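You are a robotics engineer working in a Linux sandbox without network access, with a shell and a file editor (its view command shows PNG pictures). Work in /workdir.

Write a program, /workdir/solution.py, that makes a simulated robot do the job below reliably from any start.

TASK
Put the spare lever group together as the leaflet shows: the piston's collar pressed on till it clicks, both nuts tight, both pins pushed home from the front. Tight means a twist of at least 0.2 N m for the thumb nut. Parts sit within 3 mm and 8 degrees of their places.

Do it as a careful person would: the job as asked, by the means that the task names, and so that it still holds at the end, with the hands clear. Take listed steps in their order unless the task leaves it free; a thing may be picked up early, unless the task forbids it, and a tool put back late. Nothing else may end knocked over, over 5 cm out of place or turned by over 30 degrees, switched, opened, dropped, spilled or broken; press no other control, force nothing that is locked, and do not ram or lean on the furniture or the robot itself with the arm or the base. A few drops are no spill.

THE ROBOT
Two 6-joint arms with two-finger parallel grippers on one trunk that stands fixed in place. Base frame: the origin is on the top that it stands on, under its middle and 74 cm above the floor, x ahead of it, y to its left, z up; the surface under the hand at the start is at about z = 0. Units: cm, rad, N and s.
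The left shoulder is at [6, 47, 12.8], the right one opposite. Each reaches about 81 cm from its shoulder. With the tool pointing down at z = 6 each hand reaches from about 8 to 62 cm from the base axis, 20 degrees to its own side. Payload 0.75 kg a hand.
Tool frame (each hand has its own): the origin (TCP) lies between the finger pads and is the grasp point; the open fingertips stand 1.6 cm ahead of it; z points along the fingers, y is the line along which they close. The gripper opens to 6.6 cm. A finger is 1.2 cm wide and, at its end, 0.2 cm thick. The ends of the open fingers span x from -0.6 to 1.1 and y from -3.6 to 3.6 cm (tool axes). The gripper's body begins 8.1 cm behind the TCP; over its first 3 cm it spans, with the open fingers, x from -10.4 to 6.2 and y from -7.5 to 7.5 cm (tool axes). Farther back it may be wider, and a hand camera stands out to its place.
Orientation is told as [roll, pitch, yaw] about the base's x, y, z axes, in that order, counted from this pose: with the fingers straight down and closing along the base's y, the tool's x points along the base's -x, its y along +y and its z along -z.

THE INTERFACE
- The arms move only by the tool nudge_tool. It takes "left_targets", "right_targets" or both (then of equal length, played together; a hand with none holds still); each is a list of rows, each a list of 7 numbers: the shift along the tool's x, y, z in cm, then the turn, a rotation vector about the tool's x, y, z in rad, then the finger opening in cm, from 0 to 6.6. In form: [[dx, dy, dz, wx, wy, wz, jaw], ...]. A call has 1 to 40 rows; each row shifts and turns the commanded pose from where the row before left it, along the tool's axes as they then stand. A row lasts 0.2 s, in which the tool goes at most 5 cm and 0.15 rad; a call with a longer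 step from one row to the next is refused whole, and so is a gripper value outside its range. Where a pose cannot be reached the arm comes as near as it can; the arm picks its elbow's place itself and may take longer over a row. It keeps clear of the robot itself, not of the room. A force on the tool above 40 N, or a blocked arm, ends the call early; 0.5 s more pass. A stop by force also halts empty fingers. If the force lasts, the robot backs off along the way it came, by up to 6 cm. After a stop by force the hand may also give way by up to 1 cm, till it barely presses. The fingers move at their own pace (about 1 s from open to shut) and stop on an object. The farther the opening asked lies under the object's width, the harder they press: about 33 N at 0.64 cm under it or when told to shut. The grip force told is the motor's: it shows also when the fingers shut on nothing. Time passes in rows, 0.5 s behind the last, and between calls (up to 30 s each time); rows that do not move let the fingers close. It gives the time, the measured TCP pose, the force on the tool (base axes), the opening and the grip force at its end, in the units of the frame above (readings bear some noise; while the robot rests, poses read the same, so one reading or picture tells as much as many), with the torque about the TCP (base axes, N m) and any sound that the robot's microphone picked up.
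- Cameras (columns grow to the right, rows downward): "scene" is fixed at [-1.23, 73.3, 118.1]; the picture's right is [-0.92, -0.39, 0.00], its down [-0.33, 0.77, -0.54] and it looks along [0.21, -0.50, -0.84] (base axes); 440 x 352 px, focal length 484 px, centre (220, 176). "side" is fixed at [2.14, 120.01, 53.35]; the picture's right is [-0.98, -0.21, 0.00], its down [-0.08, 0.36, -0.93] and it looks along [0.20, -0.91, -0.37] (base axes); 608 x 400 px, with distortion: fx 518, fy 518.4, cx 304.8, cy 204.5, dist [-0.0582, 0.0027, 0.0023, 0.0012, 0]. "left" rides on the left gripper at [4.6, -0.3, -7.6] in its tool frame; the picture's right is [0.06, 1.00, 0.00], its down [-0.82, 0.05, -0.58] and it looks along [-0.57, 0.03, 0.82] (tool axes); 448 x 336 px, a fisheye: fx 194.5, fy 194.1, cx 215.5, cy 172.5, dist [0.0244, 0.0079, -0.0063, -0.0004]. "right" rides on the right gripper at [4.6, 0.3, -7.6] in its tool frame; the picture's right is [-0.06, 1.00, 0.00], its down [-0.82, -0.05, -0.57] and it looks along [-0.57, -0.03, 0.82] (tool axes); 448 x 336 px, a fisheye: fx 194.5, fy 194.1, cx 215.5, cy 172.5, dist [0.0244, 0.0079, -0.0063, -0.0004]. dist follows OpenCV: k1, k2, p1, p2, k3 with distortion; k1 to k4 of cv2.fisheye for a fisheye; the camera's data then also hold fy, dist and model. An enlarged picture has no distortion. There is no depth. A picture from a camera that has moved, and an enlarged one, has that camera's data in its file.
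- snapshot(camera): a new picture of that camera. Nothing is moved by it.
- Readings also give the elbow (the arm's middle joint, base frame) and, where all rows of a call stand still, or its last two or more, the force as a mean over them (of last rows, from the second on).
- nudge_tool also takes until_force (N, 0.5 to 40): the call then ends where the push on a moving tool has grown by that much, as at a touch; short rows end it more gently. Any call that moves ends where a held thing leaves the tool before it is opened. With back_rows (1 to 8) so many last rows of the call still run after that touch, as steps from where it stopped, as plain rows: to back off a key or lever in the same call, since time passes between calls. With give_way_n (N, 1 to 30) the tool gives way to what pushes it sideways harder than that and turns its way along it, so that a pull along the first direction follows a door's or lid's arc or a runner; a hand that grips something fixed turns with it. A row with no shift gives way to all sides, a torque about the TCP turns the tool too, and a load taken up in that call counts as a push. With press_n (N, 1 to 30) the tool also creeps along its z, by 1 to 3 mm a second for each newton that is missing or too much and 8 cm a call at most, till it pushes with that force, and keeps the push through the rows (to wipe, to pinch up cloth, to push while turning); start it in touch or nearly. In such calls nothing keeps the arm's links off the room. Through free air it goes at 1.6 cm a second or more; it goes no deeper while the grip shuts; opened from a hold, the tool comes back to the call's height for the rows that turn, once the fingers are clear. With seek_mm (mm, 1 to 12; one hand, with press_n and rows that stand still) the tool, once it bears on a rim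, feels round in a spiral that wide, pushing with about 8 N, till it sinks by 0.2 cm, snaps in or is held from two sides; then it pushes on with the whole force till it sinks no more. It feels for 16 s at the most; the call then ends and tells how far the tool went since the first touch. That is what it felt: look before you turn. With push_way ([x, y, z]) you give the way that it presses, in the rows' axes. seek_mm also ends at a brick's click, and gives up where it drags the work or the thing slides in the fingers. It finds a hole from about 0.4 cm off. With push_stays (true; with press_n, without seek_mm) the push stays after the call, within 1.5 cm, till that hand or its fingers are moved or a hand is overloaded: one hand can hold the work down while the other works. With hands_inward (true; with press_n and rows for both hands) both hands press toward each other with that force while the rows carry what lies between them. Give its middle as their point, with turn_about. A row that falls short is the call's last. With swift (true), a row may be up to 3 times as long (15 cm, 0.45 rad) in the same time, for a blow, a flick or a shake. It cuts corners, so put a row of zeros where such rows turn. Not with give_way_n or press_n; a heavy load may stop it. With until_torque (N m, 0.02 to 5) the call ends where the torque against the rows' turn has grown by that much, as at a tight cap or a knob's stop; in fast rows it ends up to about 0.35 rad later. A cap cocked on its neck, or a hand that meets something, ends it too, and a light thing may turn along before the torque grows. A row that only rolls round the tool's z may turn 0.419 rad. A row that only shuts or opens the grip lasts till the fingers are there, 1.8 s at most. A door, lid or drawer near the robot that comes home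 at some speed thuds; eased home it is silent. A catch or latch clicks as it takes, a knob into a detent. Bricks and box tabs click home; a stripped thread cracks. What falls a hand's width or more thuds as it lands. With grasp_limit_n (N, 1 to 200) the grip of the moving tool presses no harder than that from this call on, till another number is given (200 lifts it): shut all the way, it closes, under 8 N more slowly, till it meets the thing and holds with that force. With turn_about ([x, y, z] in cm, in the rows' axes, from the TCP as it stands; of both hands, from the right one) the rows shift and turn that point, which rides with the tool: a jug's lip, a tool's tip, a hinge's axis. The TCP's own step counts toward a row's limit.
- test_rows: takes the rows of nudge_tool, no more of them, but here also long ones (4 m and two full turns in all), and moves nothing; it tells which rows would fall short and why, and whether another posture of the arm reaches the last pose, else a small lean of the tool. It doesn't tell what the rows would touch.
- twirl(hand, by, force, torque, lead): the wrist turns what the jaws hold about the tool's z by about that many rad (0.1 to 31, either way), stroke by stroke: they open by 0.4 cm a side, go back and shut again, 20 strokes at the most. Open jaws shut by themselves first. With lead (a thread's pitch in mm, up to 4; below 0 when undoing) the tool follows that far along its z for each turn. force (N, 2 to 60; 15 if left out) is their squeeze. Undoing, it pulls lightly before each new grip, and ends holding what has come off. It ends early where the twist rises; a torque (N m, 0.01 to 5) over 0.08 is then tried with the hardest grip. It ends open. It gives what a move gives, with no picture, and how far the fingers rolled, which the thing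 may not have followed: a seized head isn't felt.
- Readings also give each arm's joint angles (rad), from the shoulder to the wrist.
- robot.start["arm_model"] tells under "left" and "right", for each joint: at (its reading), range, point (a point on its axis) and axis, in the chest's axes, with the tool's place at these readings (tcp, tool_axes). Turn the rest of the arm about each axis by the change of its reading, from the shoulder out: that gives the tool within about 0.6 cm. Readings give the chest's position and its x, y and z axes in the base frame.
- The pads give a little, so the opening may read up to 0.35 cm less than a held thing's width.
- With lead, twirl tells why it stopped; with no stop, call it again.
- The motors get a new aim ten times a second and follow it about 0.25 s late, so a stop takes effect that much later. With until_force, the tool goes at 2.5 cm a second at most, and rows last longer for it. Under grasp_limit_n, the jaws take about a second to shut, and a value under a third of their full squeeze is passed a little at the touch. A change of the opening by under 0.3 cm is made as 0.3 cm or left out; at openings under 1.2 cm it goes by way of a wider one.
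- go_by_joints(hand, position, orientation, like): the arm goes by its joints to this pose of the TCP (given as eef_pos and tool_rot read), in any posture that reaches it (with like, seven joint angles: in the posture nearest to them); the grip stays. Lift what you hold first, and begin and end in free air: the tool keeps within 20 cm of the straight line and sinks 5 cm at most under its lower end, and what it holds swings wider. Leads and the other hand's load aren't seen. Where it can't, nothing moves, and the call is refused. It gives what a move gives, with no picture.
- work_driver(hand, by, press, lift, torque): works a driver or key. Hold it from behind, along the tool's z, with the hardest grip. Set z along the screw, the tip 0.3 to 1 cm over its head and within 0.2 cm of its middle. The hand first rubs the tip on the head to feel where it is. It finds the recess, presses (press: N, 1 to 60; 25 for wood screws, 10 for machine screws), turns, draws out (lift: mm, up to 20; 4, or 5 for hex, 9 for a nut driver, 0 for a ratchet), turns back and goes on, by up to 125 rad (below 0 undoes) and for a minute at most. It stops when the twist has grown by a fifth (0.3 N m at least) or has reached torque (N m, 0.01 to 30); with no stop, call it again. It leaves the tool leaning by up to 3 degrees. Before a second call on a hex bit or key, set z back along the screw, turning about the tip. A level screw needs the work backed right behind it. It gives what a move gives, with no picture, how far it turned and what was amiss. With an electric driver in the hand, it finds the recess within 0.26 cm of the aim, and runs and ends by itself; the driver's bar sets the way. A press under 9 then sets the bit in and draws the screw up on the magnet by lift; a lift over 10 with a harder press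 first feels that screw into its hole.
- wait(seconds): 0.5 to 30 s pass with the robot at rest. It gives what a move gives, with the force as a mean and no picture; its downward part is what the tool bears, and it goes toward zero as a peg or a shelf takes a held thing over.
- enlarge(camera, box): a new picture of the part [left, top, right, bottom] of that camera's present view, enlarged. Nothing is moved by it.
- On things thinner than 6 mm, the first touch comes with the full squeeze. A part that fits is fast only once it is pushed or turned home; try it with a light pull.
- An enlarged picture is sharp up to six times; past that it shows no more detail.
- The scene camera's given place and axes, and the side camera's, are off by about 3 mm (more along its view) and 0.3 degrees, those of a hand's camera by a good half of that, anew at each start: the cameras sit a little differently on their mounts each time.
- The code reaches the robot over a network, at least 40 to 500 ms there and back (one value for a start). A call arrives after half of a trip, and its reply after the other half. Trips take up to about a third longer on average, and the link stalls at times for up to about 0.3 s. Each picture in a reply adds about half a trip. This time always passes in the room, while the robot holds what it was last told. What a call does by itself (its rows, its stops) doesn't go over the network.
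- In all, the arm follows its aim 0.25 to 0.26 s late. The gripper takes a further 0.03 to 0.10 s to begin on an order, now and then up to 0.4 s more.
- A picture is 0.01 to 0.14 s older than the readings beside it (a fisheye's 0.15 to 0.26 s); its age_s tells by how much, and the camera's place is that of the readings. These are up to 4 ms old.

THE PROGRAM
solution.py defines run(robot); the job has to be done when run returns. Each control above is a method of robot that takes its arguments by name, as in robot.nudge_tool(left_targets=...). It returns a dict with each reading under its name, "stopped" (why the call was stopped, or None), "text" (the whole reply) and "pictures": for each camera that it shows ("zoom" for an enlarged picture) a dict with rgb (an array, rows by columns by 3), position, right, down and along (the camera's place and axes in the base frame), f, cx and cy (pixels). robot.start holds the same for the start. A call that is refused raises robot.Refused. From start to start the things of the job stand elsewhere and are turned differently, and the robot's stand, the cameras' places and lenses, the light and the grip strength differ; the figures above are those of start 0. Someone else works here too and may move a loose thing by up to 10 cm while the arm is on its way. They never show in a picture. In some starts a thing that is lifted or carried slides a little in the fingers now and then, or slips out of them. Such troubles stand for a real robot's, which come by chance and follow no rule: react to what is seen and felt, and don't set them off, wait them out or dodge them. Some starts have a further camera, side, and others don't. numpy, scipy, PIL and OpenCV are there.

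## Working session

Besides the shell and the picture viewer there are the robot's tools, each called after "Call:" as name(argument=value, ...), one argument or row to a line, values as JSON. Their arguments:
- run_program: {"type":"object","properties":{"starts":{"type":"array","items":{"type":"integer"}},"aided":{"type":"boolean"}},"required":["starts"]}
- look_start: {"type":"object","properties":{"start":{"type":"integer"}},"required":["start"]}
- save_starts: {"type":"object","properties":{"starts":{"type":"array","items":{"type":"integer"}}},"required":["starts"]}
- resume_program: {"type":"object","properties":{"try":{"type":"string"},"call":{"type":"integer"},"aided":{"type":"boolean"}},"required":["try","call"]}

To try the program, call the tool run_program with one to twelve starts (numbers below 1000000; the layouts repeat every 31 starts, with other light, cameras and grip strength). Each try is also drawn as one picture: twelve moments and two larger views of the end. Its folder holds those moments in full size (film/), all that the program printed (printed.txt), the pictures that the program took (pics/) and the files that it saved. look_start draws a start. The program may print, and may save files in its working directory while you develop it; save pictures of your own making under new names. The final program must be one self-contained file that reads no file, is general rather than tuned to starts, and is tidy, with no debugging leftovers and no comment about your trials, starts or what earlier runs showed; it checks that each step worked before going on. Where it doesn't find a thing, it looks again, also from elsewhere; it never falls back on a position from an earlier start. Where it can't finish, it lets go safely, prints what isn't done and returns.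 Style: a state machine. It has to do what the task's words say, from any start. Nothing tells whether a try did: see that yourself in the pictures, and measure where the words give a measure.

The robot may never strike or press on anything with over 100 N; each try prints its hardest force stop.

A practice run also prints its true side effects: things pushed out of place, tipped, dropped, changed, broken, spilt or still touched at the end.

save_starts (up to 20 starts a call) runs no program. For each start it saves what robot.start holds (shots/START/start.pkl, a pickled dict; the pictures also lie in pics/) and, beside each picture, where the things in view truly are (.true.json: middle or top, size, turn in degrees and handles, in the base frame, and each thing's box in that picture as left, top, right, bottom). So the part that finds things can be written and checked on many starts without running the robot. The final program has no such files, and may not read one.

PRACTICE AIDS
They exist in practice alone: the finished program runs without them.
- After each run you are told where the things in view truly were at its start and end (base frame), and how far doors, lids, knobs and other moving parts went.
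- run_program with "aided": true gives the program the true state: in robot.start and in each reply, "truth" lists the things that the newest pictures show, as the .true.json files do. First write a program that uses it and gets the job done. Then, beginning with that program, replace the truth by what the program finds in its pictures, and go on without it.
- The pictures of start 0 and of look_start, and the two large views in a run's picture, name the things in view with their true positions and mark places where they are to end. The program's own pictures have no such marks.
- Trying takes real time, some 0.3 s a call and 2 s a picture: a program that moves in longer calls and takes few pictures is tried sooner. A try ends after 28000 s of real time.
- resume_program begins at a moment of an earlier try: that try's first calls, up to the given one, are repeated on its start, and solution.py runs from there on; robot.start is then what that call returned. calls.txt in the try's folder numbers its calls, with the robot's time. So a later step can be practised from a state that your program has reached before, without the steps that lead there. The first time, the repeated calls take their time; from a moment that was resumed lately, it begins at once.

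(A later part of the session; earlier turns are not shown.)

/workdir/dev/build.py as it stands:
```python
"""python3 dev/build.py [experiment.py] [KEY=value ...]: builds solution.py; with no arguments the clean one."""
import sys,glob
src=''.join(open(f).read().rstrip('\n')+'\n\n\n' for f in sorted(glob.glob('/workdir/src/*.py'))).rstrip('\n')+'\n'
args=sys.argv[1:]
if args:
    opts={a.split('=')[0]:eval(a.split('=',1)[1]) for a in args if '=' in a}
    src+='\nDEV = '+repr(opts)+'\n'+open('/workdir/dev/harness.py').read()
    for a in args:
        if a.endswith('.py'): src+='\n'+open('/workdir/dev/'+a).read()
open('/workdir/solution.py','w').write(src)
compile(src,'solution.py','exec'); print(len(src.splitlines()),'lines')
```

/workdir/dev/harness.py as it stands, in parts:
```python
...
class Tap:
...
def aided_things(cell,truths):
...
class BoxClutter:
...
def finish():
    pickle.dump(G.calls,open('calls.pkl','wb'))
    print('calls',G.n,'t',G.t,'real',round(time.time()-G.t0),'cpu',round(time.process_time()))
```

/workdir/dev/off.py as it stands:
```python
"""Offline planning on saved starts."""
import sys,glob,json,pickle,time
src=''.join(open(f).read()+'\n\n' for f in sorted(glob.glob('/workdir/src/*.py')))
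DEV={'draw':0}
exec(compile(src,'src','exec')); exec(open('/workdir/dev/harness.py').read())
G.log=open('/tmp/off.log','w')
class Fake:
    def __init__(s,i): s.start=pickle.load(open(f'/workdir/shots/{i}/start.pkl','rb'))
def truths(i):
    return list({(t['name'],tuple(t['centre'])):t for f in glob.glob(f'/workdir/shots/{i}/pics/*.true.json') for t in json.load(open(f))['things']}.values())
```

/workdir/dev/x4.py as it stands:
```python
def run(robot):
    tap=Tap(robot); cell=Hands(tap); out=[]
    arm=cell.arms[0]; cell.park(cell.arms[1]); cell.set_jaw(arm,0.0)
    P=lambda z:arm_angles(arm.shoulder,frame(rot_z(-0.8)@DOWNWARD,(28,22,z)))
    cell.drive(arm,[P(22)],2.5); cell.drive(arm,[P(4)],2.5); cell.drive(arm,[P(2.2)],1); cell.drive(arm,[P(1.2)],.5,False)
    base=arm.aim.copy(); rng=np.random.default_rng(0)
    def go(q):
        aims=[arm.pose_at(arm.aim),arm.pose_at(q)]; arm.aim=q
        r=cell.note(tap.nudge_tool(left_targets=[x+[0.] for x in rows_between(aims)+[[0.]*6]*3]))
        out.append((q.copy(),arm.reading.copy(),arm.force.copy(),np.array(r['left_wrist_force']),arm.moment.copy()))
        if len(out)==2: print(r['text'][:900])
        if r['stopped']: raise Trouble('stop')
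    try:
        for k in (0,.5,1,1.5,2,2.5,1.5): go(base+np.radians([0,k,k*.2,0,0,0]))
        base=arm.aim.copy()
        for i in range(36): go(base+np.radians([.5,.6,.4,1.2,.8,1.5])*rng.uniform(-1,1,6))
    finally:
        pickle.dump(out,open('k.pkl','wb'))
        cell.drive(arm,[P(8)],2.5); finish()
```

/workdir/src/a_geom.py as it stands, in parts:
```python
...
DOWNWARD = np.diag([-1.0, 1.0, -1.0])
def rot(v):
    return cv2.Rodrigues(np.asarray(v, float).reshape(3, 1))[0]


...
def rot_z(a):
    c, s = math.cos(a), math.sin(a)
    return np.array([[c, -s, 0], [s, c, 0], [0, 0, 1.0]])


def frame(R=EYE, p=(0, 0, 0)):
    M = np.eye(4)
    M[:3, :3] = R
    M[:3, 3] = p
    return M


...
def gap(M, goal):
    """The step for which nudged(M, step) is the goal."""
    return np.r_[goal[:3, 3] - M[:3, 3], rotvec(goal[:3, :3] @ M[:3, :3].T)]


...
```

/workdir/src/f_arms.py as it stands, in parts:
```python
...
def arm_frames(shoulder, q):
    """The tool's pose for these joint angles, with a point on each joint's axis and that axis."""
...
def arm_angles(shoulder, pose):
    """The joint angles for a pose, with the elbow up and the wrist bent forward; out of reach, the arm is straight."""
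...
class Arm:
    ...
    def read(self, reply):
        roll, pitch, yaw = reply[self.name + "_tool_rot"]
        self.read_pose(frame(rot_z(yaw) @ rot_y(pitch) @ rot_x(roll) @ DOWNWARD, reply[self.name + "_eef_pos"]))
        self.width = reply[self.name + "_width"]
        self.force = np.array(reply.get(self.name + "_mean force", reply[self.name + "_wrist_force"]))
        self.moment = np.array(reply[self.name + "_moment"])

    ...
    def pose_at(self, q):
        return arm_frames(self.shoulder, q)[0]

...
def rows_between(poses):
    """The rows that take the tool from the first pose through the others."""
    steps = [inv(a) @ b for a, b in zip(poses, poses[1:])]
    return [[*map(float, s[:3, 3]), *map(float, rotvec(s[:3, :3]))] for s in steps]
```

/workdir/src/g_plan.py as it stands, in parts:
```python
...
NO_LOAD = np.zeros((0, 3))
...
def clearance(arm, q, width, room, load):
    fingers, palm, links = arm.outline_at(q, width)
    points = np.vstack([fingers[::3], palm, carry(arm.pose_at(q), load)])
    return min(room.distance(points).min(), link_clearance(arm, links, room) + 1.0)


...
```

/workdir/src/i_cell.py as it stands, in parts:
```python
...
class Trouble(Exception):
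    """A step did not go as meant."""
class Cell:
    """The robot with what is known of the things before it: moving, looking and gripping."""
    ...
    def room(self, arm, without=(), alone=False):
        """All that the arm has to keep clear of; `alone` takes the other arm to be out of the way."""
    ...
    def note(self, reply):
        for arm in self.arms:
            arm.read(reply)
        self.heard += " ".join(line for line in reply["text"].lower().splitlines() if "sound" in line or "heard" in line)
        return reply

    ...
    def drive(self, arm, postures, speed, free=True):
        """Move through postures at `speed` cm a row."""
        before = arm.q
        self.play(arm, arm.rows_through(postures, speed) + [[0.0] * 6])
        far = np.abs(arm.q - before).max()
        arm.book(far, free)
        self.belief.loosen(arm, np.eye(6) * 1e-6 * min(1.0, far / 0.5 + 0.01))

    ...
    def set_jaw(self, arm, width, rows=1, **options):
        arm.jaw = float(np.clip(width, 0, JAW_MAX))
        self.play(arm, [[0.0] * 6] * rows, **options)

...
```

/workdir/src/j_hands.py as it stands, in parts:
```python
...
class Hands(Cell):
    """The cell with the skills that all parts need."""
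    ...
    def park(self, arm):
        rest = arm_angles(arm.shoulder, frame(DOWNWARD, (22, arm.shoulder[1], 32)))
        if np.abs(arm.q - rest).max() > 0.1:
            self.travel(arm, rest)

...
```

View /workdir/runs/015_start16/film.png

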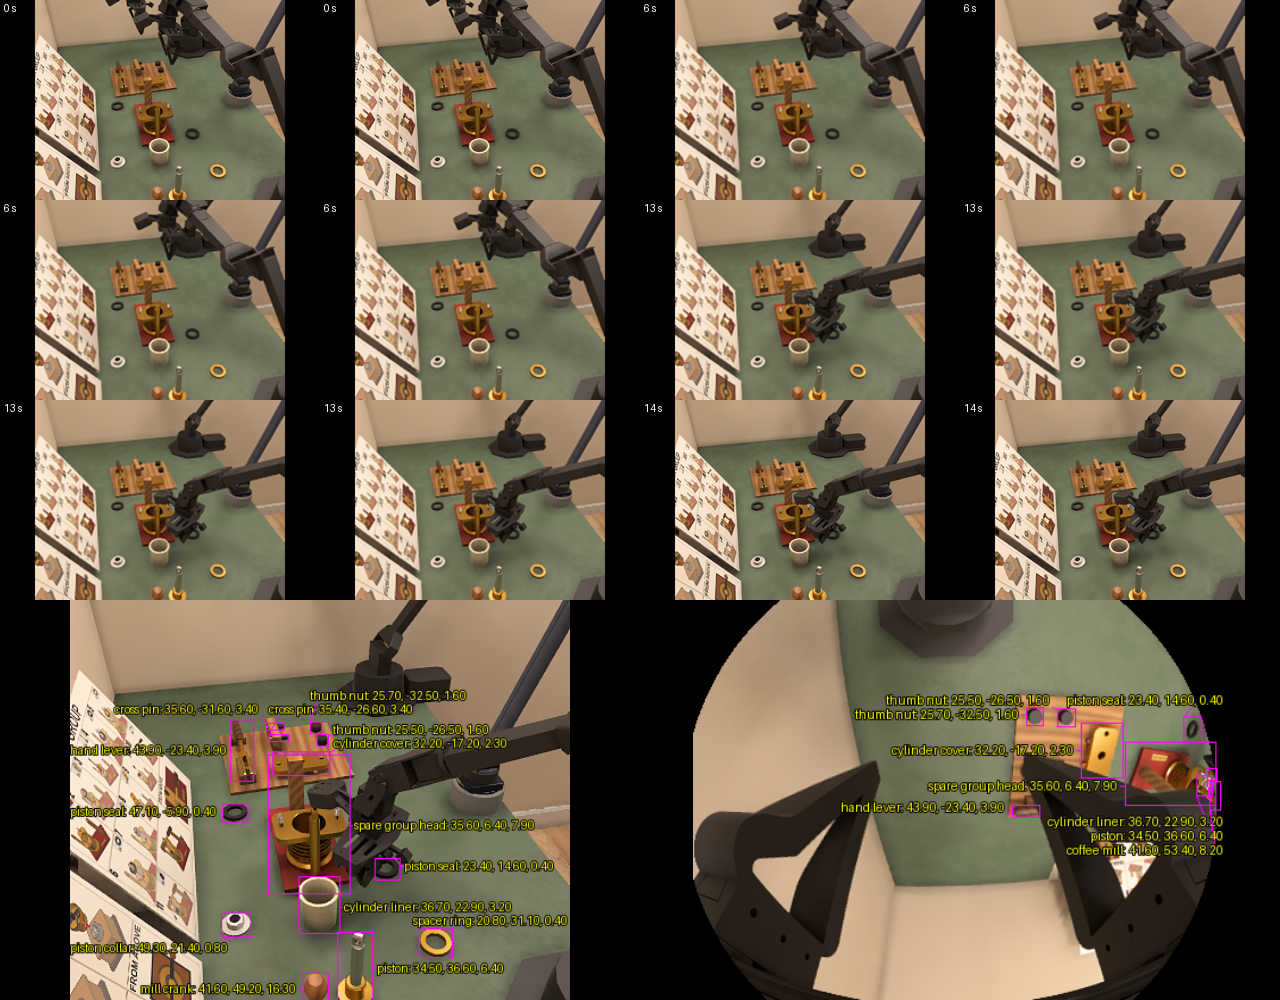

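```bash
cd /workdir && sed -i 's/frame(rot_z(-0.8)@DOWNWARD,(28,22,z))/frame(rot_z(-1.2)@DOWNWARD,(14,14,z))/' dev/x4.py && python3 - <<'E'
exec(open('/workdir/dev/off.py').read())
cell=Hands(Fake(16)); T=truths(16); W=aided_things(cell,T); cell.clutter=BoxClutter(T); arm=cell.arms[0]
for z in (22,10,5): print(clearance(arm,arm_angles(arm.shoulder,frame(rot_z(-1.2)@DOWNWARD,(14,14,z))),0,cell.room(arm,alone=True),NO_LOAD))
E
python3 dev/build.py x4.py
```

```text
6.0
6.0
3.425
1696 lines
```

Call:
run_program(
  starts=[16],
)

```text
start 16: the program crashed; ended at 22 s after 11 calls; force stops 1, the hardest at 42 N; side effects: none; picture: runs/016_start16/film.png
truly, at the start (base frame, cm): spare group head middle [35.6, 6.4, 7.9], turned -90.0 degrees; cylinder liner middle [36.7, 22.9, 3.2], turned 1.0 degrees; piston middle [34.5, 36.6, 6.4], turned -33.0 degrees; piston seal middle [23.4, 14.6, 0.4], turned 15.0 degrees; piston seal middle [47.1, -5.9, 0.4], turned -91.0 degrees; spacer ring middle [20.8, 31.1, 0.4], turned -153.0 degrees; cylinder cover middle [32.2, -17.2, 2.3], turned -88.0 degrees; hand lever middle [43.9, -23.4, 3.9], turned -88.0 degrees; cross pin middle [35.4, -26.6, 3.4], turned -88.0 degrees; cross pin middle [35.6, -31.6, 3.4], turned -88.0 degrees; piston collar middle [49.3, 21.4, 0.8], turned -111.0 degrees; thumb nut middle [25.5, -26.5, 1.6], turned -88.0 degrees; thumb nut middle [25.7, -32.5, 1.6], turned -88.0 degrees; parts board middle [34.9, -23.7, 2.4], turned -88.0 degrees; lever group leaflet middle [64.7, 3.1, 13.3], turned -89.0 degrees
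truly, at the end (base frame, cm): spare group head middle [35.6, 6.4, 7.9], turned -90.0 degrees; cylinder liner middle [36.7, 22.9, 3.2], turned 1.0 degrees; piston middle [34.5, 36.6, 6.4], turned -33.0 degrees; piston seal middle [23.4, 14.6, 0.4], turned 15.0 degrees; piston seal middle [47.1, -5.9, 0.4], turned -91.0 degrees; spacer ring middle [20.8, 31.1, 0.4], turned -153.0 degrees; cylinder cover middle [32.2, -17.2, 2.3], turned -88.0 degrees; hand lever middle [43.9, -23.4, 3.9], turned -88.0 degrees; cross pin middle [35.4, -26.6, 3.4], turned -88.0 degrees; cross pin middle [35.6, -31.6, 3.4], turned -88.0 degrees; piston collar middle [49.3, 21.4, 0.8], turned -111.0 degrees; thumb nut middle [25.5, -26.5, 1.6], turned -88.0 degrees; thumb nut middle [25.7, -32.5, 1.6], turned -88.0 degrees; worn cone burr middle [27.6, 46.4, 2.0], turned -90.0 degrees; parts board middle [34.9, -23.7, 2.4], turned -88.0 degrees; mill crank middle [41.6, 49.2, 16.3], turned -90.0 degrees
t: 18.1
left_eef_pos: [14.18, 14.14, 1.94]
left_tool_rot: [0.002, -0.005, -1.202]
left_wrist_force: [-0.5, 7.3, 33.8]
left_mean force: [-0.94, 7.46, 33.57]
left_moment: [0.67, 0.11, -0.02]
left_width: 0.0
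left_finger_force: 24.4
left_joint angles: [1.328, 0.169, 0.0, 2.107, -0.003, 0.862, 0.129]
left_elbow: [8.6, 36.39, 41.4]
right_eef_pos: [21.47, -47.26, 31.87]
right_tool_rot: [0.007, -0.003, -0.005]
right_wrist_force: [2.5, -0.5, 1.4]
right_mean force: [2.34, 0.46, 0.97]
right_moment: [-0.05, -0.07, -0.01]
right_width: 6.6
right_finger_force: 0.1
right_joint angles: [-0.026, -0.616, 0.0, 1.806, 0.007, 1.948, -0.019]
right_elbow: [-6.41, -46.7, 40.7]
left joints allow a turn about the tool's z of: [3.142, -2.793]
chest position: [0.02, -0.02, 12.81]
chest axes: [[1.0, 0.0, 0.0002], [0.0, 1.0, 0.0002], [-0.0002, -0.0002, 1.0]]
calls 11 t 21.9 real 7 cpu 1
Traceback (most recent call last):
  File "solution.py", line 1691, in run
    for k in (0,.5,1,1.5,2,2.5,1.5): go(base+np.radians([0,k,k*.2,0,0,0]))
                                     ~~^^^^^^^^^^^^^^^^^^^^^^^^^^^^^^^^^^^
  File "solution.py", line 1689, in go
    if r['stopped']: raise Trouble('stop')
                     ^^^^^^^^^^^^^^^^^^^^^
<run_path>.Trouble: stop
```

```bash
cd /workdir && cut -c1-200 runs/016_start16/log.txt; python3 - <<'E'
exec(open('/workdir/dev/off.py').read())
sh=np.array([6,47,12.8])
for a,q,F,F2,M in pickle.load(open('runs/016_start16/k.pkl','rb')):
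    fr,pts,ax=arm_frames(sh,q); J=np.vstack([np.cross(ax,(fr[:3,3]-np.array(pts))/100).T,np.transpose(ax)])
    print('e',np.degrees(a-q),'tau',J.T@np.r_[F,M],'F',F)
E
```

```text
   0    0.0  park(right)
   0    0.0   travel(right,_)
   1    4.8    . nudge r 21  pos [ 21.61 -47.27  31.92] F [4.9 0.  4. ] M [-0.05 -0.23 -0.05] w 6.6 0.0 
   2    6.4  . nudge l 1  pos [28.97  1.74 24.03] F [ 2.5 -5.   3.1] M [ 0.04  0.04 -0.04] w 0.0 24.8 
   3   10.0  . nudge l 15  pos [13.91 14.11 22.03] F [ 3.4 -8.8  2.7] M [0.19 0.01 0.01] w 0.0 24.9 
   4   13.2  . nudge l 13  pos [13.96 14.05  3.86] F [-0.5 -0.9  3.5] M [0.15 0.11 0.02] w 0.0 24.8 
   5   14.2  . nudge l 2  pos [14.18 14.11  2.13] F [-0.3 -0.7  2.4] M [0.18 0.06 0.01] w 0.0 24.8 
   6   15.3  . nudge l 2  pos [14.17 14.14  1.95] F [-0.7  6.7 29.4] M [ 0.66  0.19 -0.01] w 0.0 24.9 
   7   16.7  . nudge l 4  pos [14.17 14.14  1.95] F [ 0.1  7.1 28.7] M [0.64 0.2  0.02] w 0.0 24.7 
   8   18.1  . nudge l 4  pos [14.18 14.14  1.94] F [-0.5  7.3 33.8] M [ 0.67  0.11 -0.02] w 0.0 24.4 
   9   19.5  . nudge l 4  pos [14.17 14.15  1.94] F [ 0.9  5.9 38.8] M [ 0.7   0.14 -0.01] w 0.0 25.0 
  10   20.3  . nudge l 4  pos [14.24 14.17  2.  ] F [ 2.2 -0.6  3.6] M [ 0.23  0.06 -0.03] w 0.0 0.1 ['stops so far: 1, the hardest at 42 N', 'stopped in row 2 (left hand): the force on the tool passe
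  11   21.9  . nudge l 5  pos [14.16 13.85  9.89] F [ 0.4 -0.4 -5.2] M [-0.15 -0.08 -0.02] w 0.0 0.0 ['stops so far: 1, the hardest at 42 N']
e [-0.26  1.53  0.47 -0.24 -0.84 -0.32] tau [ 0.5  -8.51 -3.55  0.18  1.89 -0.02] F [-0.11  6.35 29.09]
e [-0.27  2.07  0.48 -0.26 -0.68 -0.31] tau [ 0.28 -9.88 -4.08  0.2   2.14  0.02] F [-0.94  7.46 33.57]
e [-0.21  2.65  0.47 -0.35 -0.53 -0.19] tau [  0.83 -11.52  -5.38   0.42   2.04   0.01] F [ 0.76  7.26 38.33]
e [-0.27  3.22  0.61 -0.5  -0.66 -0.15] tau [ 0.64 -1.1  -1.03  0.32  0.01  0.03] F [ 2.2 -0.6  3.6]
```

```bash
cd /workdir && cat > /tmp/n2.py <<'E'
exec(open('/tmp/kf.py').read().split('# batch')[0])
run,s,h,a,b=sys.argv[1:6]
cell=Cell(Fake(int(s)%31)); arm=cell.arms[h=='right']; C=arm.pose_at(arm.reading)
for n,name,k,r in pickle.load(open(f'/workdir/runs/{run}_start{s}/calls.pkl','rb')):
    if h+'_targets' not in k: continue
    for row in k[h+'_targets']: C=C@frame(rot(row[3:6]),row[:3])
    arm.read(r); q=arm.reading; fr,pts,ax=arm_frames(arm.shoulder,q); J=np.vstack([np.cross(ax,(fr[:3,3]-np.array(pts))/100).T,np.transpose(ax)])
    if r['stopped']: C=fr
    if int(a)<=n<=int(b): print(n,'e',np.degrees(arm_angles(arm.shoulder,C)-q),'tau',-J.T@np.r_[arm.force,arm.moment],'tau-',-J.T@np.r_[arm.force,-arm.moment],'dp',gap(fr,C)[:3],'F',arm.force)
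E
python3 /tmp/n2.py 016 16 left 2 11;  python3 /tmp/n2.py 014 16 left 3 12
```

```text
2 e [ 0.02  0.19 -0.46 -0.11  0.33 -0.02] tau [ 0.03  0.53  0.71  0.03  0.55 -0.04] tau- [-0.05  0.63  0.82 -0.03  0.66  0.04] dp [-0.02  0.    0.06] F [ 1.4  -2.73  1.82]
3 e [ 0.12 -0.49  0.03 -0.4  -0.    0.49] tau [-0.43 -0.14  2.6  -0.29  1.68  0.01] tau- [-0.41  0.24  2.97 -0.22  2.06 -0.01] dp [-0.09  0.07  0.28] F [ 3.4 -8.8  2.7]
4 e [ 0.32  1.13 -0.21 -0.54  0.54  0.56] tau [ 0.22  1.08  0.96  0.18 -0.02  0.02] tau- [ 0.26  1.43  1.3   0.04  0.33 -0.02] dp [-0.02  0.23 -0.57] F [-0.5 -0.9  3.5]
5 e [-0.03  1.06 -0.23 -0.62  0.53  0.22] tau [ 0.15  0.69  0.6   0.09 -0.07  0.01] tau- [ 0.17  1.07  0.98  0.05  0.31 -0.01] dp [-0.23  0.18 -0.53] F [-0.3 -0.7  2.4]
6 e [-0.42  2.19  0.01 -0.74 -0.78 -0.15] tau [-0.31  8.54  3.41 -0.14 -2.01 -0.01] tau- [-0.33  9.92  4.79 -0.16 -0.64  0.01] dp [-0.47  0.07 -1.3 ] F [-0.7  6.7 29.4]
7 e [-0.41  2.22 -0.04 -0.75 -0.7  -0.2 ] tau [-0.5   8.51  3.55 -0.18 -1.89  0.02] tau- [-0.46  9.85  4.89 -0.27 -0.55 -0.02] dp [-0.47  0.07 -1.3 ] F [-0.11  6.35 29.09]
8 e [-0.42  2.77 -0.03 -0.77 -0.54 -0.19] tau [-0.28  9.88  4.08 -0.2  -2.14 -0.02] tau- [-0.32 11.23  5.43 -0.09 -0.78  0.02] dp [-0.52  0.24 -1.62] F [-0.94  7.46 33.57]
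9 e [-0.37  3.34 -0.04 -0.87 -0.39 -0.07] tau [-0.83 11.52  5.38 -0.42 -2.04 -0.01] tau- [-0.85 12.94  6.8  -0.36 -0.61  0.01] dp [-0.56  0.4  -1.94] F [ 0.76  7.26 38.33]
10 e [ 0.  0.  0.  0.  0. -0.] tau [-0.64  1.1   1.03 -0.32 -0.01 -0.03] tau- [-0.7   1.58  1.5  -0.29  0.46  0.03] dp [0. 0. 0.] F [ 2.2 -0.6  3.6]
11 e [ 0.06 -0.87 -0.9  -0.13  0.38  0.09] tau [-0.08 -1.6  -1.13 -0.09  0.21 -0.02] tau- [-0.12 -1.93 -1.46  0.   -0.12  0.02] dp [ 0.09 -0.4   0.96] F [ 0.4 -0.4 -5.2]
3 e [-0.06 -1.45 -0.32  0.37  0.16 -0.01] tau [-0.12  1.2   3.72 -0.01  3.88 -0.01] tau- [-0.14  1.55  4.07 -0.08  4.23  0.01] dp [-0.1   0.22  1.47] F [ 13.2 -15.6   6.1]
4 e [-0.03 -1.27 -0.72  0.51  0.38  0.02] tau [ 0.23  1.32  3.84  0.14  3.87 -0.  ] tau- [0.23 1.68 4.2  0.03 4.23 0.  ] dp [-0.02  0.25  1.5 ] F [ 12.7 -16.    6.3]
5 e [-0.13 -1.48 -0.17  0.5   0.13 -0.16] tau [ 0.13  0.6   2.96  0.1   3.25 -0.  ] tau- [ 0.13  0.93  3.29 -0.01  3.58  0.  ] dp [-0.12  0.22  1.41] F [ 10.9 -13.3   4.3]
6 e [-0.29 -1.49 -0.13  0.67 -0.03  0.03] tau [ 0.08  1.49  3.89  0.06  3.7  -0.05] tau- [-0.02  1.88  4.28 -0.05  4.09  0.05] dp [-0.16  0.13  1.41] F [ 12.8 -14.9   6.4]
7 e [-0.17 -1.6   0.18  0.74 -0.11 -0.07] tau [ 0.35  1.13  3.45  0.14  3.38 -0.01] tau- [0.33 1.51 3.83 0.09 3.76 0.01] dp [-0.09  0.24  1.35] F [ 11.3 -14.    5.4]
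8 e [-0.23 -0.93 -1.23  0.42  0.88 -0.15] tau [0.33 0.21 2.48 0.14 2.79 0.01] tau- [ 0.35  0.26  2.53  0.08  2.84 -0.01] dp [-0.17  0.1   1.46] F [  8.9 -11.    2.6]
9 e [-0.08 -0.79 -1.35  0.58  0.75 -0.12] tau [0.63 1.47 4.06 0.22 3.7  0.02] tau- [ 0.67  1.86  4.45  0.21  4.1  -0.02] dp [0.03 0.15 1.4 ] F [ 12.1 -15.5   6.2]
10 e [-0.16 -1.16 -0.59  0.47  0.24 -0.12] tau [ 0.23  1.3   3.83  0.07  3.53 -0.02] tau- [0.21 1.69 4.22 0.02 3.93 0.02] dp [-0.07  0.1   1.35] F [ 12.3 -14.2   5.7]
11 e [-0.24 -1.46  0.16  0.74  0.03 -0.32] tau [0.37 1.32 3.74 0.18 3.38 0.02] tau- [ 0.43  1.74  4.16  0.04  3.8  -0.02] dp [-0.14  0.21  1.24] F [ 11.7 -13.8   5.6]
12 e [-0.06 -1.61  0.37  0.41 -0.17 -0.14] tau [0.58 1.62 3.9  0.24 3.38 0.  ] tau- [ 0.6   1.87  4.15  0.09  3.63 -0.  ] dp [-0.1   0.24  1.26] F [ 11.2 -13.7   5.9]
```

```bash
cd /workdir && cat > dev/x4.py <<'E'
def run(robot):
    tap=Tap(robot); cell=Hands(tap); out=[]
    arm=cell.arms[0]; cell.park(cell.arms[1]); cell.set_jaw(arm,1.7)
    P=lambda z:arm_angles(arm.shoulder,frame(rot_z(-1.2)@DOWNWARD,(14,14,z)))
    cell.drive(arm,[P(22)],2.5); cell.drive(arm,[P(4)],2.5); cell.drive(arm,[P(2.4)],1)
    base=arm.aim.copy(); rng=np.random.default_rng(0)
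    def go(q):
        aims=[arm.pose_at(arm.aim),arm.pose_at(q)]; arm.aim=q
        r=cell.note(tap.nudge_tool(left_targets=[x+[1.7] for x in rows_between(aims)+[[0.]*6]*3]))
        if r['stopped']: raise Trouble('stop')
    try:
        d=P(1.4)-P(2.4)
        for k in list(np.arange(0,1.05,.13))+[.9,.7,.5,.3,.1,-.1,.1,.3,.5,.7]: go(base+d*k)
        base=arm.aim.copy()
        for j,a in ((0,.6),(1,.6),(2,.6),(3,1.5),(4,1.2),(5,2)):
            for k in (1,-1,2,-2,0): go(base+np.eye(6)[j]*np.radians(a*k))
    finally:
        cell.drive(arm,[P(8)],2.5); finish()
E
python3 dev/build.py x4.py
cat > /tmp/n2.py <<'E'
exec(open('/tmp/kf.py').read().split('# batch')[0])
run,s,h,a,b=sys.argv[1:6]
cell=Cell(Fake(int(s)%31)); arm=cell.arms[h=='right']; C=arm.pose_at(arm.reading); q0=None
for n,name,k,r in pickle.load(open(f'/workdir/runs/{run}_start{s}/calls.pkl','rb')):
    if h+'_targets' not in k: continue
    for row in k[h+'_targets']: C=C@frame(rot(row[3:6]),row[:3])
    arm.read(r); q=arm.reading; fr,pts,ax=arm_frames(arm.shoulder,q); J=np.vstack([np.cross(ax,(pts[3]-np.array(pts))/100).T,np.transpose(ax)])
    if r['stopped']: C=fr
    if int(a)<=n<=int(b):
        q0=q if q0 is None else q0
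        print(n,'e',np.degrees(arm_angles(arm.shoulder,C)-q),'q',np.degrees(q-q0),'z %.2f'%fr[2,3],'F',(rot_z(q[0]).T@arm.force).round(1),'M',rot_z(q[0]).T@arm.moment)
E
```

```text
1695 lines
```

Call:
run_program(
  starts=[16],
)

```text
start 16: the program crashed; ended at 76 s after 49 calls; force stops 1, the hardest at 47 N; side effects: none; picture: runs/017_start16/film.png
truly, at the start (base frame, cm): spare group head middle [35.6, 6.4, 7.9], turned -90.0 degrees; cylinder liner middle [36.7, 22.9, 3.2], turned 1.0 degrees; piston middle [34.5, 36.6, 6.4], turned -33.0 degrees; piston seal middle [23.4, 14.6, 0.4], turned 15.0 degrees; piston seal middle [47.1, -5.9, 0.4], turned -91.0 degrees; spacer ring middle [20.8, 31.1, 0.4], turned -153.0 degrees; cylinder cover middle [32.2, -17.2, 2.3], turned -88.0 degrees; hand lever middle [43.9, -23.4, 3.9], turned -88.0 degrees; cross pin middle [35.4, -26.6, 3.4], turned -88.0 degrees; cross pin middle [35.6, -31.6, 3.4], turned -88.0 degrees; piston collar middle [49.3, 21.4, 0.8], turned -111.0 degrees; thumb nut middle [25.5, -26.5, 1.6], turned -88.0 degrees; thumb nut middle [25.7, -32.5, 1.6], turned -88.0 degrees; parts board middle [34.9, -23.7, 2.4], turned -88.0 degrees; lever group leaflet middle [64.7, 3.1, 13.3], turned -89.0 degrees
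truly, at the end (base frame, cm): spare group head middle [35.6, 6.4, 7.9], turned -90.0 degrees; cylinder liner middle [36.7, 22.9, 3.2], turned 1.0 degrees; piston middle [34.5, 36.6, 6.4], turned -33.0 degrees; piston seal middle [23.4, 14.6, 0.4], turned 15.0 degrees; piston seal middle [47.1, -5.9, 0.4], turned -91.0 degrees; spacer ring middle [20.8, 31.1, 0.4], turned -153.0 degrees; cylinder cover middle [32.2, -17.2, 2.3], turned -88.0 degrees; hand lever middle [43.9, -23.4, 3.9], turned -88.0 degrees; cross pin middle [35.4, -26.6, 3.4], turned -88.0 degrees; cross pin middle [35.6, -31.6, 3.4], turned -88.0 degrees; piston collar middle [49.3, 21.4, 0.8], turned -111.0 degrees; thumb nut middle [25.5, -26.5, 1.6], turned -88.0 degrees; thumb nut middle [25.7, -32.5, 1.6], turned -88.0 degrees; worn cone burr middle [27.6, 46.4, 2.0], turned -90.0 degrees; parts board middle [34.9, -23.7, 2.4], turned -88.0 degrees; mill crank middle [41.6, 49.2, 16.3], turned -90.0 degrees
calls 49 t 75.7 real 23 cpu 1
Traceback (most recent call last):
  File "solution.py", line 1693, in run
    for k in (1,-1,2,-2,0): go(base+np.eye(6)[j]*np.radians(a*k))
                            ~~^^^^^^^^^^^^^^^^^^^^^^^^^^^^^^^^^^^
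  File "solution.py", line 1687, in go
    if r['stopped']: raise Trouble('stop')
                     ^^^^^^^^^^^^^^^^^^^^^
<run_path>.Trouble: stop
```

```bash
cd /workdir && python3 /tmp/n2.py 017 16 left 5 60
```

```text
5 e [-0.08  1.19 -0.21 -0.49  0.26 -0.15] q [0. 0. 0. 0. 0. 0.] z 2.42 F [ 0.3 -0.4  3.4] M [ 0.    0.17 -0.03]
6 e [-0.1   1.13 -0.21 -0.47  0.19 -0.07] q [ 0.02  0.05 -0.   -0.02  0.06 -0.08] z 2.39 F [ 0.2 -0.5  3.4] M [-0.01  0.16 -0.01]
7 e [-0.17  0.98 -0.2  -0.46  0.23 -0.09] q [ 0.09  0.37  0.07 -0.04 -0.22 -0.06] z 2.17 F [-0.7 -0.4  3.1] M [-0.02  0.17  0.01]
8 e [-0.14  0.9  -0.12 -0.48  0.34 -0.05] q [ 0.06  0.61  0.07 -0.02 -0.57 -0.1 ] z 2.03 F [ 1.1 -0.2  3.3] M [-0.04  0.2   0.  ]
9 e [-0.14  1.06 -0.05 -0.48  0.11  0.  ] q [ 0.06  0.63  0.07 -0.02 -0.59 -0.15] z 2.02 F [1.8 0.1 9.9] M [-0.07  0.24 -0.05]
10 e [-0.12  1.28 -0.06 -0.5   0.01  0.04] q [ 0.04  0.56  0.17  0.   -0.73 -0.19] z 2.02 F [ 0.9  0.1 13.3] M [-0.13  0.35 -0.06]
11 e [-0.12  1.45  0.02 -0.5  -0.23  0.04] q [ 0.04  0.56  0.17  0.   -0.73 -0.19] z 2.02 F [-4.1 -0.2 14.5] M [-0.08  0.22 -0.04]
12 e [-0.11  1.61  0.08 -0.5  -0.45  0.  ] q [ 0.02  0.57  0.18  0.   -0.75 -0.15] z 2.01 F [-6.5  0.4 18.4] M [-0.21  0.43 -0.08]
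13 e [-0.11  1.77  0.16 -0.5  -0.7   0.01] q [ 0.02  0.57  0.18  0.   -0.75 -0.15] z 2.01 F [-4.2  1.2 21.5] M [-0.28  0.48 -0.07]
14 e [-0.09  1.94  0.24 -0.5  -0.94  0.02] q [ 0.    0.57  0.18  0.   -0.75 -0.17] z 2.01 F [-5.   0.9 24. ] M [-0.26  0.55 -0.07]
15 e [-0.08  1.82  0.06 -0.52 -0.53  0.04] q [-0.    0.51  0.27  0.02 -0.9  -0.19] z 2.01 F [-8.   1.2 21. ] M [-0.23  0.24 -0.05]
16 e [-0.1   1.58 -0.05 -0.52 -0.18  0.03] q [ 0.01  0.5   0.26  0.02 -0.88 -0.17] z 2.02 F [-6.3  0.6 15.7] M [-0.15  0.09 -0.07]
17 e [-0.12  1.26 -0.08 -0.5   0.05 -0.01] q [ 0.04  0.56  0.17  0.   -0.73 -0.14] z 2.02 F [-3.4  1.2 10.6] M [-0.14 -0.05 -0.02]
18 e [-0.14  1.   -0.17 -0.48  0.29  0.01] q [ 0.06  0.57  0.14 -0.02 -0.59 -0.16] z 2.03 F [-4.6  0.1  1.9] M [-0.01 -0.21 -0.03]
19 e [-0.13  0.76 -0.28 -0.55  0.23  0.07] q [ 0.05  0.56  0.12  0.06 -0.16 -0.22] z 2.04 F [-4.5 -0.   0.5] M [ 0.01 -0.22  0.  ]
20 e [-0.14  0.5  -0.37 -0.52  0.41  0.03] q [ 0.06  0.56  0.1   0.03  0.04 -0.18] z 2.05 F [-4.5 -0.1 -0.6] M [ 0.03 -0.19 -0.05]
21 e [-0.15  0.73 -0.2  -0.52  0.    0.02] q [ 0.07  0.58  0.05  0.03  0.07 -0.17] z 2.06 F [-4.4 -0.1  1.6] M [ 0.    0.17 -0.02]
22 e [-0.12  0.92 -0.08 -0.54 -0.19  0.07] q [ 0.04  0.65  0.05  0.05 -0.11 -0.22] z 2.02 F [-6.3 -0.3  6. ] M [-0.04  0.02 -0.08]
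23 e [-0.13  1.18  0.04 -0.55 -0.57  0.07] q [ 0.04  0.65  0.05  0.05 -0.11 -0.22] z 2.02 F [-5.4 -0.7 11.4] M [-0.07  0.29 -0.06]
24 e [-0.1   1.44  0.13 -0.56 -0.86  0.1 ] q [ 0.02  0.64  0.08  0.06 -0.2  -0.25] z 2.01 F [-6.5  0.1 20.9] M [-0.22  0.59 -0.09]
25 e [ 0.46  1.43  0.14 -0.56 -0.86  0.01] q [ 0.05  0.65  0.07  0.06 -0.19 -0.16] z 2.01 F [-4.9 -1.9 20.7] M [-0.23  0.5  -0.1 ]
26 e [-0.39  1.48  0.06 -1.1  -0.78  0.25] q [-0.29  0.59  0.15  0.6  -0.28 -0.39] z 2.01 F [-3.9  3.9 20.3] M [-0.2   0.53 -0.05]
27 e [ 0.84  1.63 -0.14 -0.16 -0.44  0.1 ] q [ 0.27  0.45  0.36 -0.34 -0.62 -0.26] z 2.01 F [-6.7 -3.8 21.2] M [-0.22  0.4  -0.18]
28 e [-0.79  1.65 -0.17 -1.4  -0.34  0.19] q [-0.49  0.43  0.37  0.89 -0.71 -0.33] z 2.02 F [-8.5  6.2 18.6] M [-0.02  0.49 -0.11]
29 e [ 0.05  1.64 -0.19 -0.78 -0.36 -0.18] q [-0.13  0.44  0.4   0.28 -0.7   0.03] z 2.00 F [-7.1  0.8 21.1] M [-0.13  0.44 -0.2 ]
30 e [-0.17  2.24 -0.2  -0.33 -0.31 -0.74] q [ 0.08  0.43  0.41 -0.17 -0.74  0.59] z 2.00 F [-10.   0.  25.] M [-0.19  0.32 -0.14]
31 e [-0.1   1.07 -0.2  -0.48 -0.34 -0.47] q [ 0.02  0.41  0.42 -0.02 -0.71  0.32] z 2.01 F [-10.6   0.4  14.7] M [-0.18  0.   -0.07]
32 e [-0.01  2.75 -0.1  -0.62 -0.46 -0.28] q [-0.08  0.51  0.32  0.11 -0.59  0.14] z 1.99 F [-15.1   1.2  25.1] M [-0.15  0.1  -0.19]
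33 e [-0.02  0.39 -0.09 -0.61 -0.51 -0.31] q [-0.06  0.49  0.3   0.11 -0.55  0.16] z 2.01 F [-3.4  1.9 14.7] M [-0.13  0.52 -0.13]
34 e [-0.    1.65 -0.21 -0.63 -0.34 -0.27] q [-0.08  0.43  0.42  0.13 -0.72  0.12] z 2.00 F [-6.5  1.6 18.5] M [-0.1   0.47 -0.18]
35 e [-0.02  1.76  0.23 -0.67 -0.05 -0.26] q [-0.06  0.31  0.59  0.17 -1.    0.11] z 2.00 F [-0.9  1.4 22. ] M [-0.2   0.47 -0.12]
36 e [-0.02  1.59 -0.69 -0.61 -0.51 -0.19] q [-0.06  0.49  0.3   0.11 -0.55  0.04] z 2.01 F [-12.6   1.3  13.1] M [-0.16  0.36 -0.08]
37 e [-0.08  2.03  0.43 -0.6   0.55 -0.25] q [-0.01  0.04  0.99  0.1  -1.6   0.1 ] z 2.00 F [ 5.3  1.1 21.5] M [-0.08  0.33 -0.11]
38 e [-0.06  1.52 -1.13 -0.5  -0.35 -0.3 ] q [-0.02  0.57  0.13 -0.   -0.7   0.15] z 2.03 F [-14.2  -0.2  11.1] M [-0.07  0.14 -0.06]
39 e [-0.03  1.49  0.08 -0.59 -0.29  0.13] q [-0.05  0.59  0.13  0.09 -0.77 -0.28] z 2.02 F [-2.9  1.4 12.1] M [-0.07  0.21 -0.07]
40 e [ 0.21  1.49  0.07  0.29 -0.23  0.27] q [-0.3   0.58  0.14  0.7  -0.83 -0.41] z 2.02 F [-4.  -2.7 17.5] M [-0.3   0.44  0.  ]
41 e [-0.45  1.5   0.06 -1.1  -0.24 -0.48] q [ 0.37  0.58  0.15 -0.89 -0.82  0.32] z 2.02 F [-2.1  4.  15.8] M [ 0.01  0.4  -0.19]
42 e [ 0.74  1.48  0.08  0.57 -0.22  0.29] q [-0.83  0.6   0.14  1.91 -0.83 -0.41] z 2.02 F [-5.5 -6.2 15.6] M [-0.31  0.33  0.04]
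43 e [-0.7   1.49  0.07 -2.05 -0.28  0.  ] q [ 0.61  0.59  0.14 -1.43 -0.77 -0.18] z 2.02 F [-4.5  7.1 12.2] M [ 0.08  0.27 -0.21]
44 e [-0.21  1.48  0.1  -0.29 -0.26  0.1 ] q [ 0.13  0.6   0.12 -0.21 -0.8  -0.25] z 2.02 F [-4.4 -0.6 14.5] M [-0.16  0.02  0.02]
45 e [-0.13  1.51  0.08 -0.5   0.85  0.55] q [ 0.05  0.57  0.13  0.   -0.7  -0.7 ] z 2.03 F [ 0.4 -0.3  6.5] M [ 0.06 -0.27  0.01]
46 e [-0.11  1.46  0.09 -0.35 -1.51 -0.55] q [ 0.02  0.61  0.12 -0.15 -0.75  0.41] z 2.01 F [-17.5  -0.8  20.1] M [-0.21  0.31 -0.16]
47 e [-0.13  1.21  0.51 -0.47  0.87  0.01] q [ 0.05  0.87 -0.3  -0.03  0.47 -0.16] z 2.03 F [2.  0.  6.8] M [ 0.03 -0.3   0.  ]
48 e [ 0. -0.  0. -0.  0. -0.] q [ 0.09  0.53  0.2  -0.21 -0.34  0.92] z 2.03 F [-19.2  -1.9  31.6] M [-0.1   0.23 -0.02]
49 e [-0.22 -1.62 -0.   -0.03  0.03  0.03] q [ 0.18 -5.62 -6.71  0.07 14.7   0.84] z 8.72 F [ 0.6  1.  -5.6] M [-0.04 -0.19  0.04]
```

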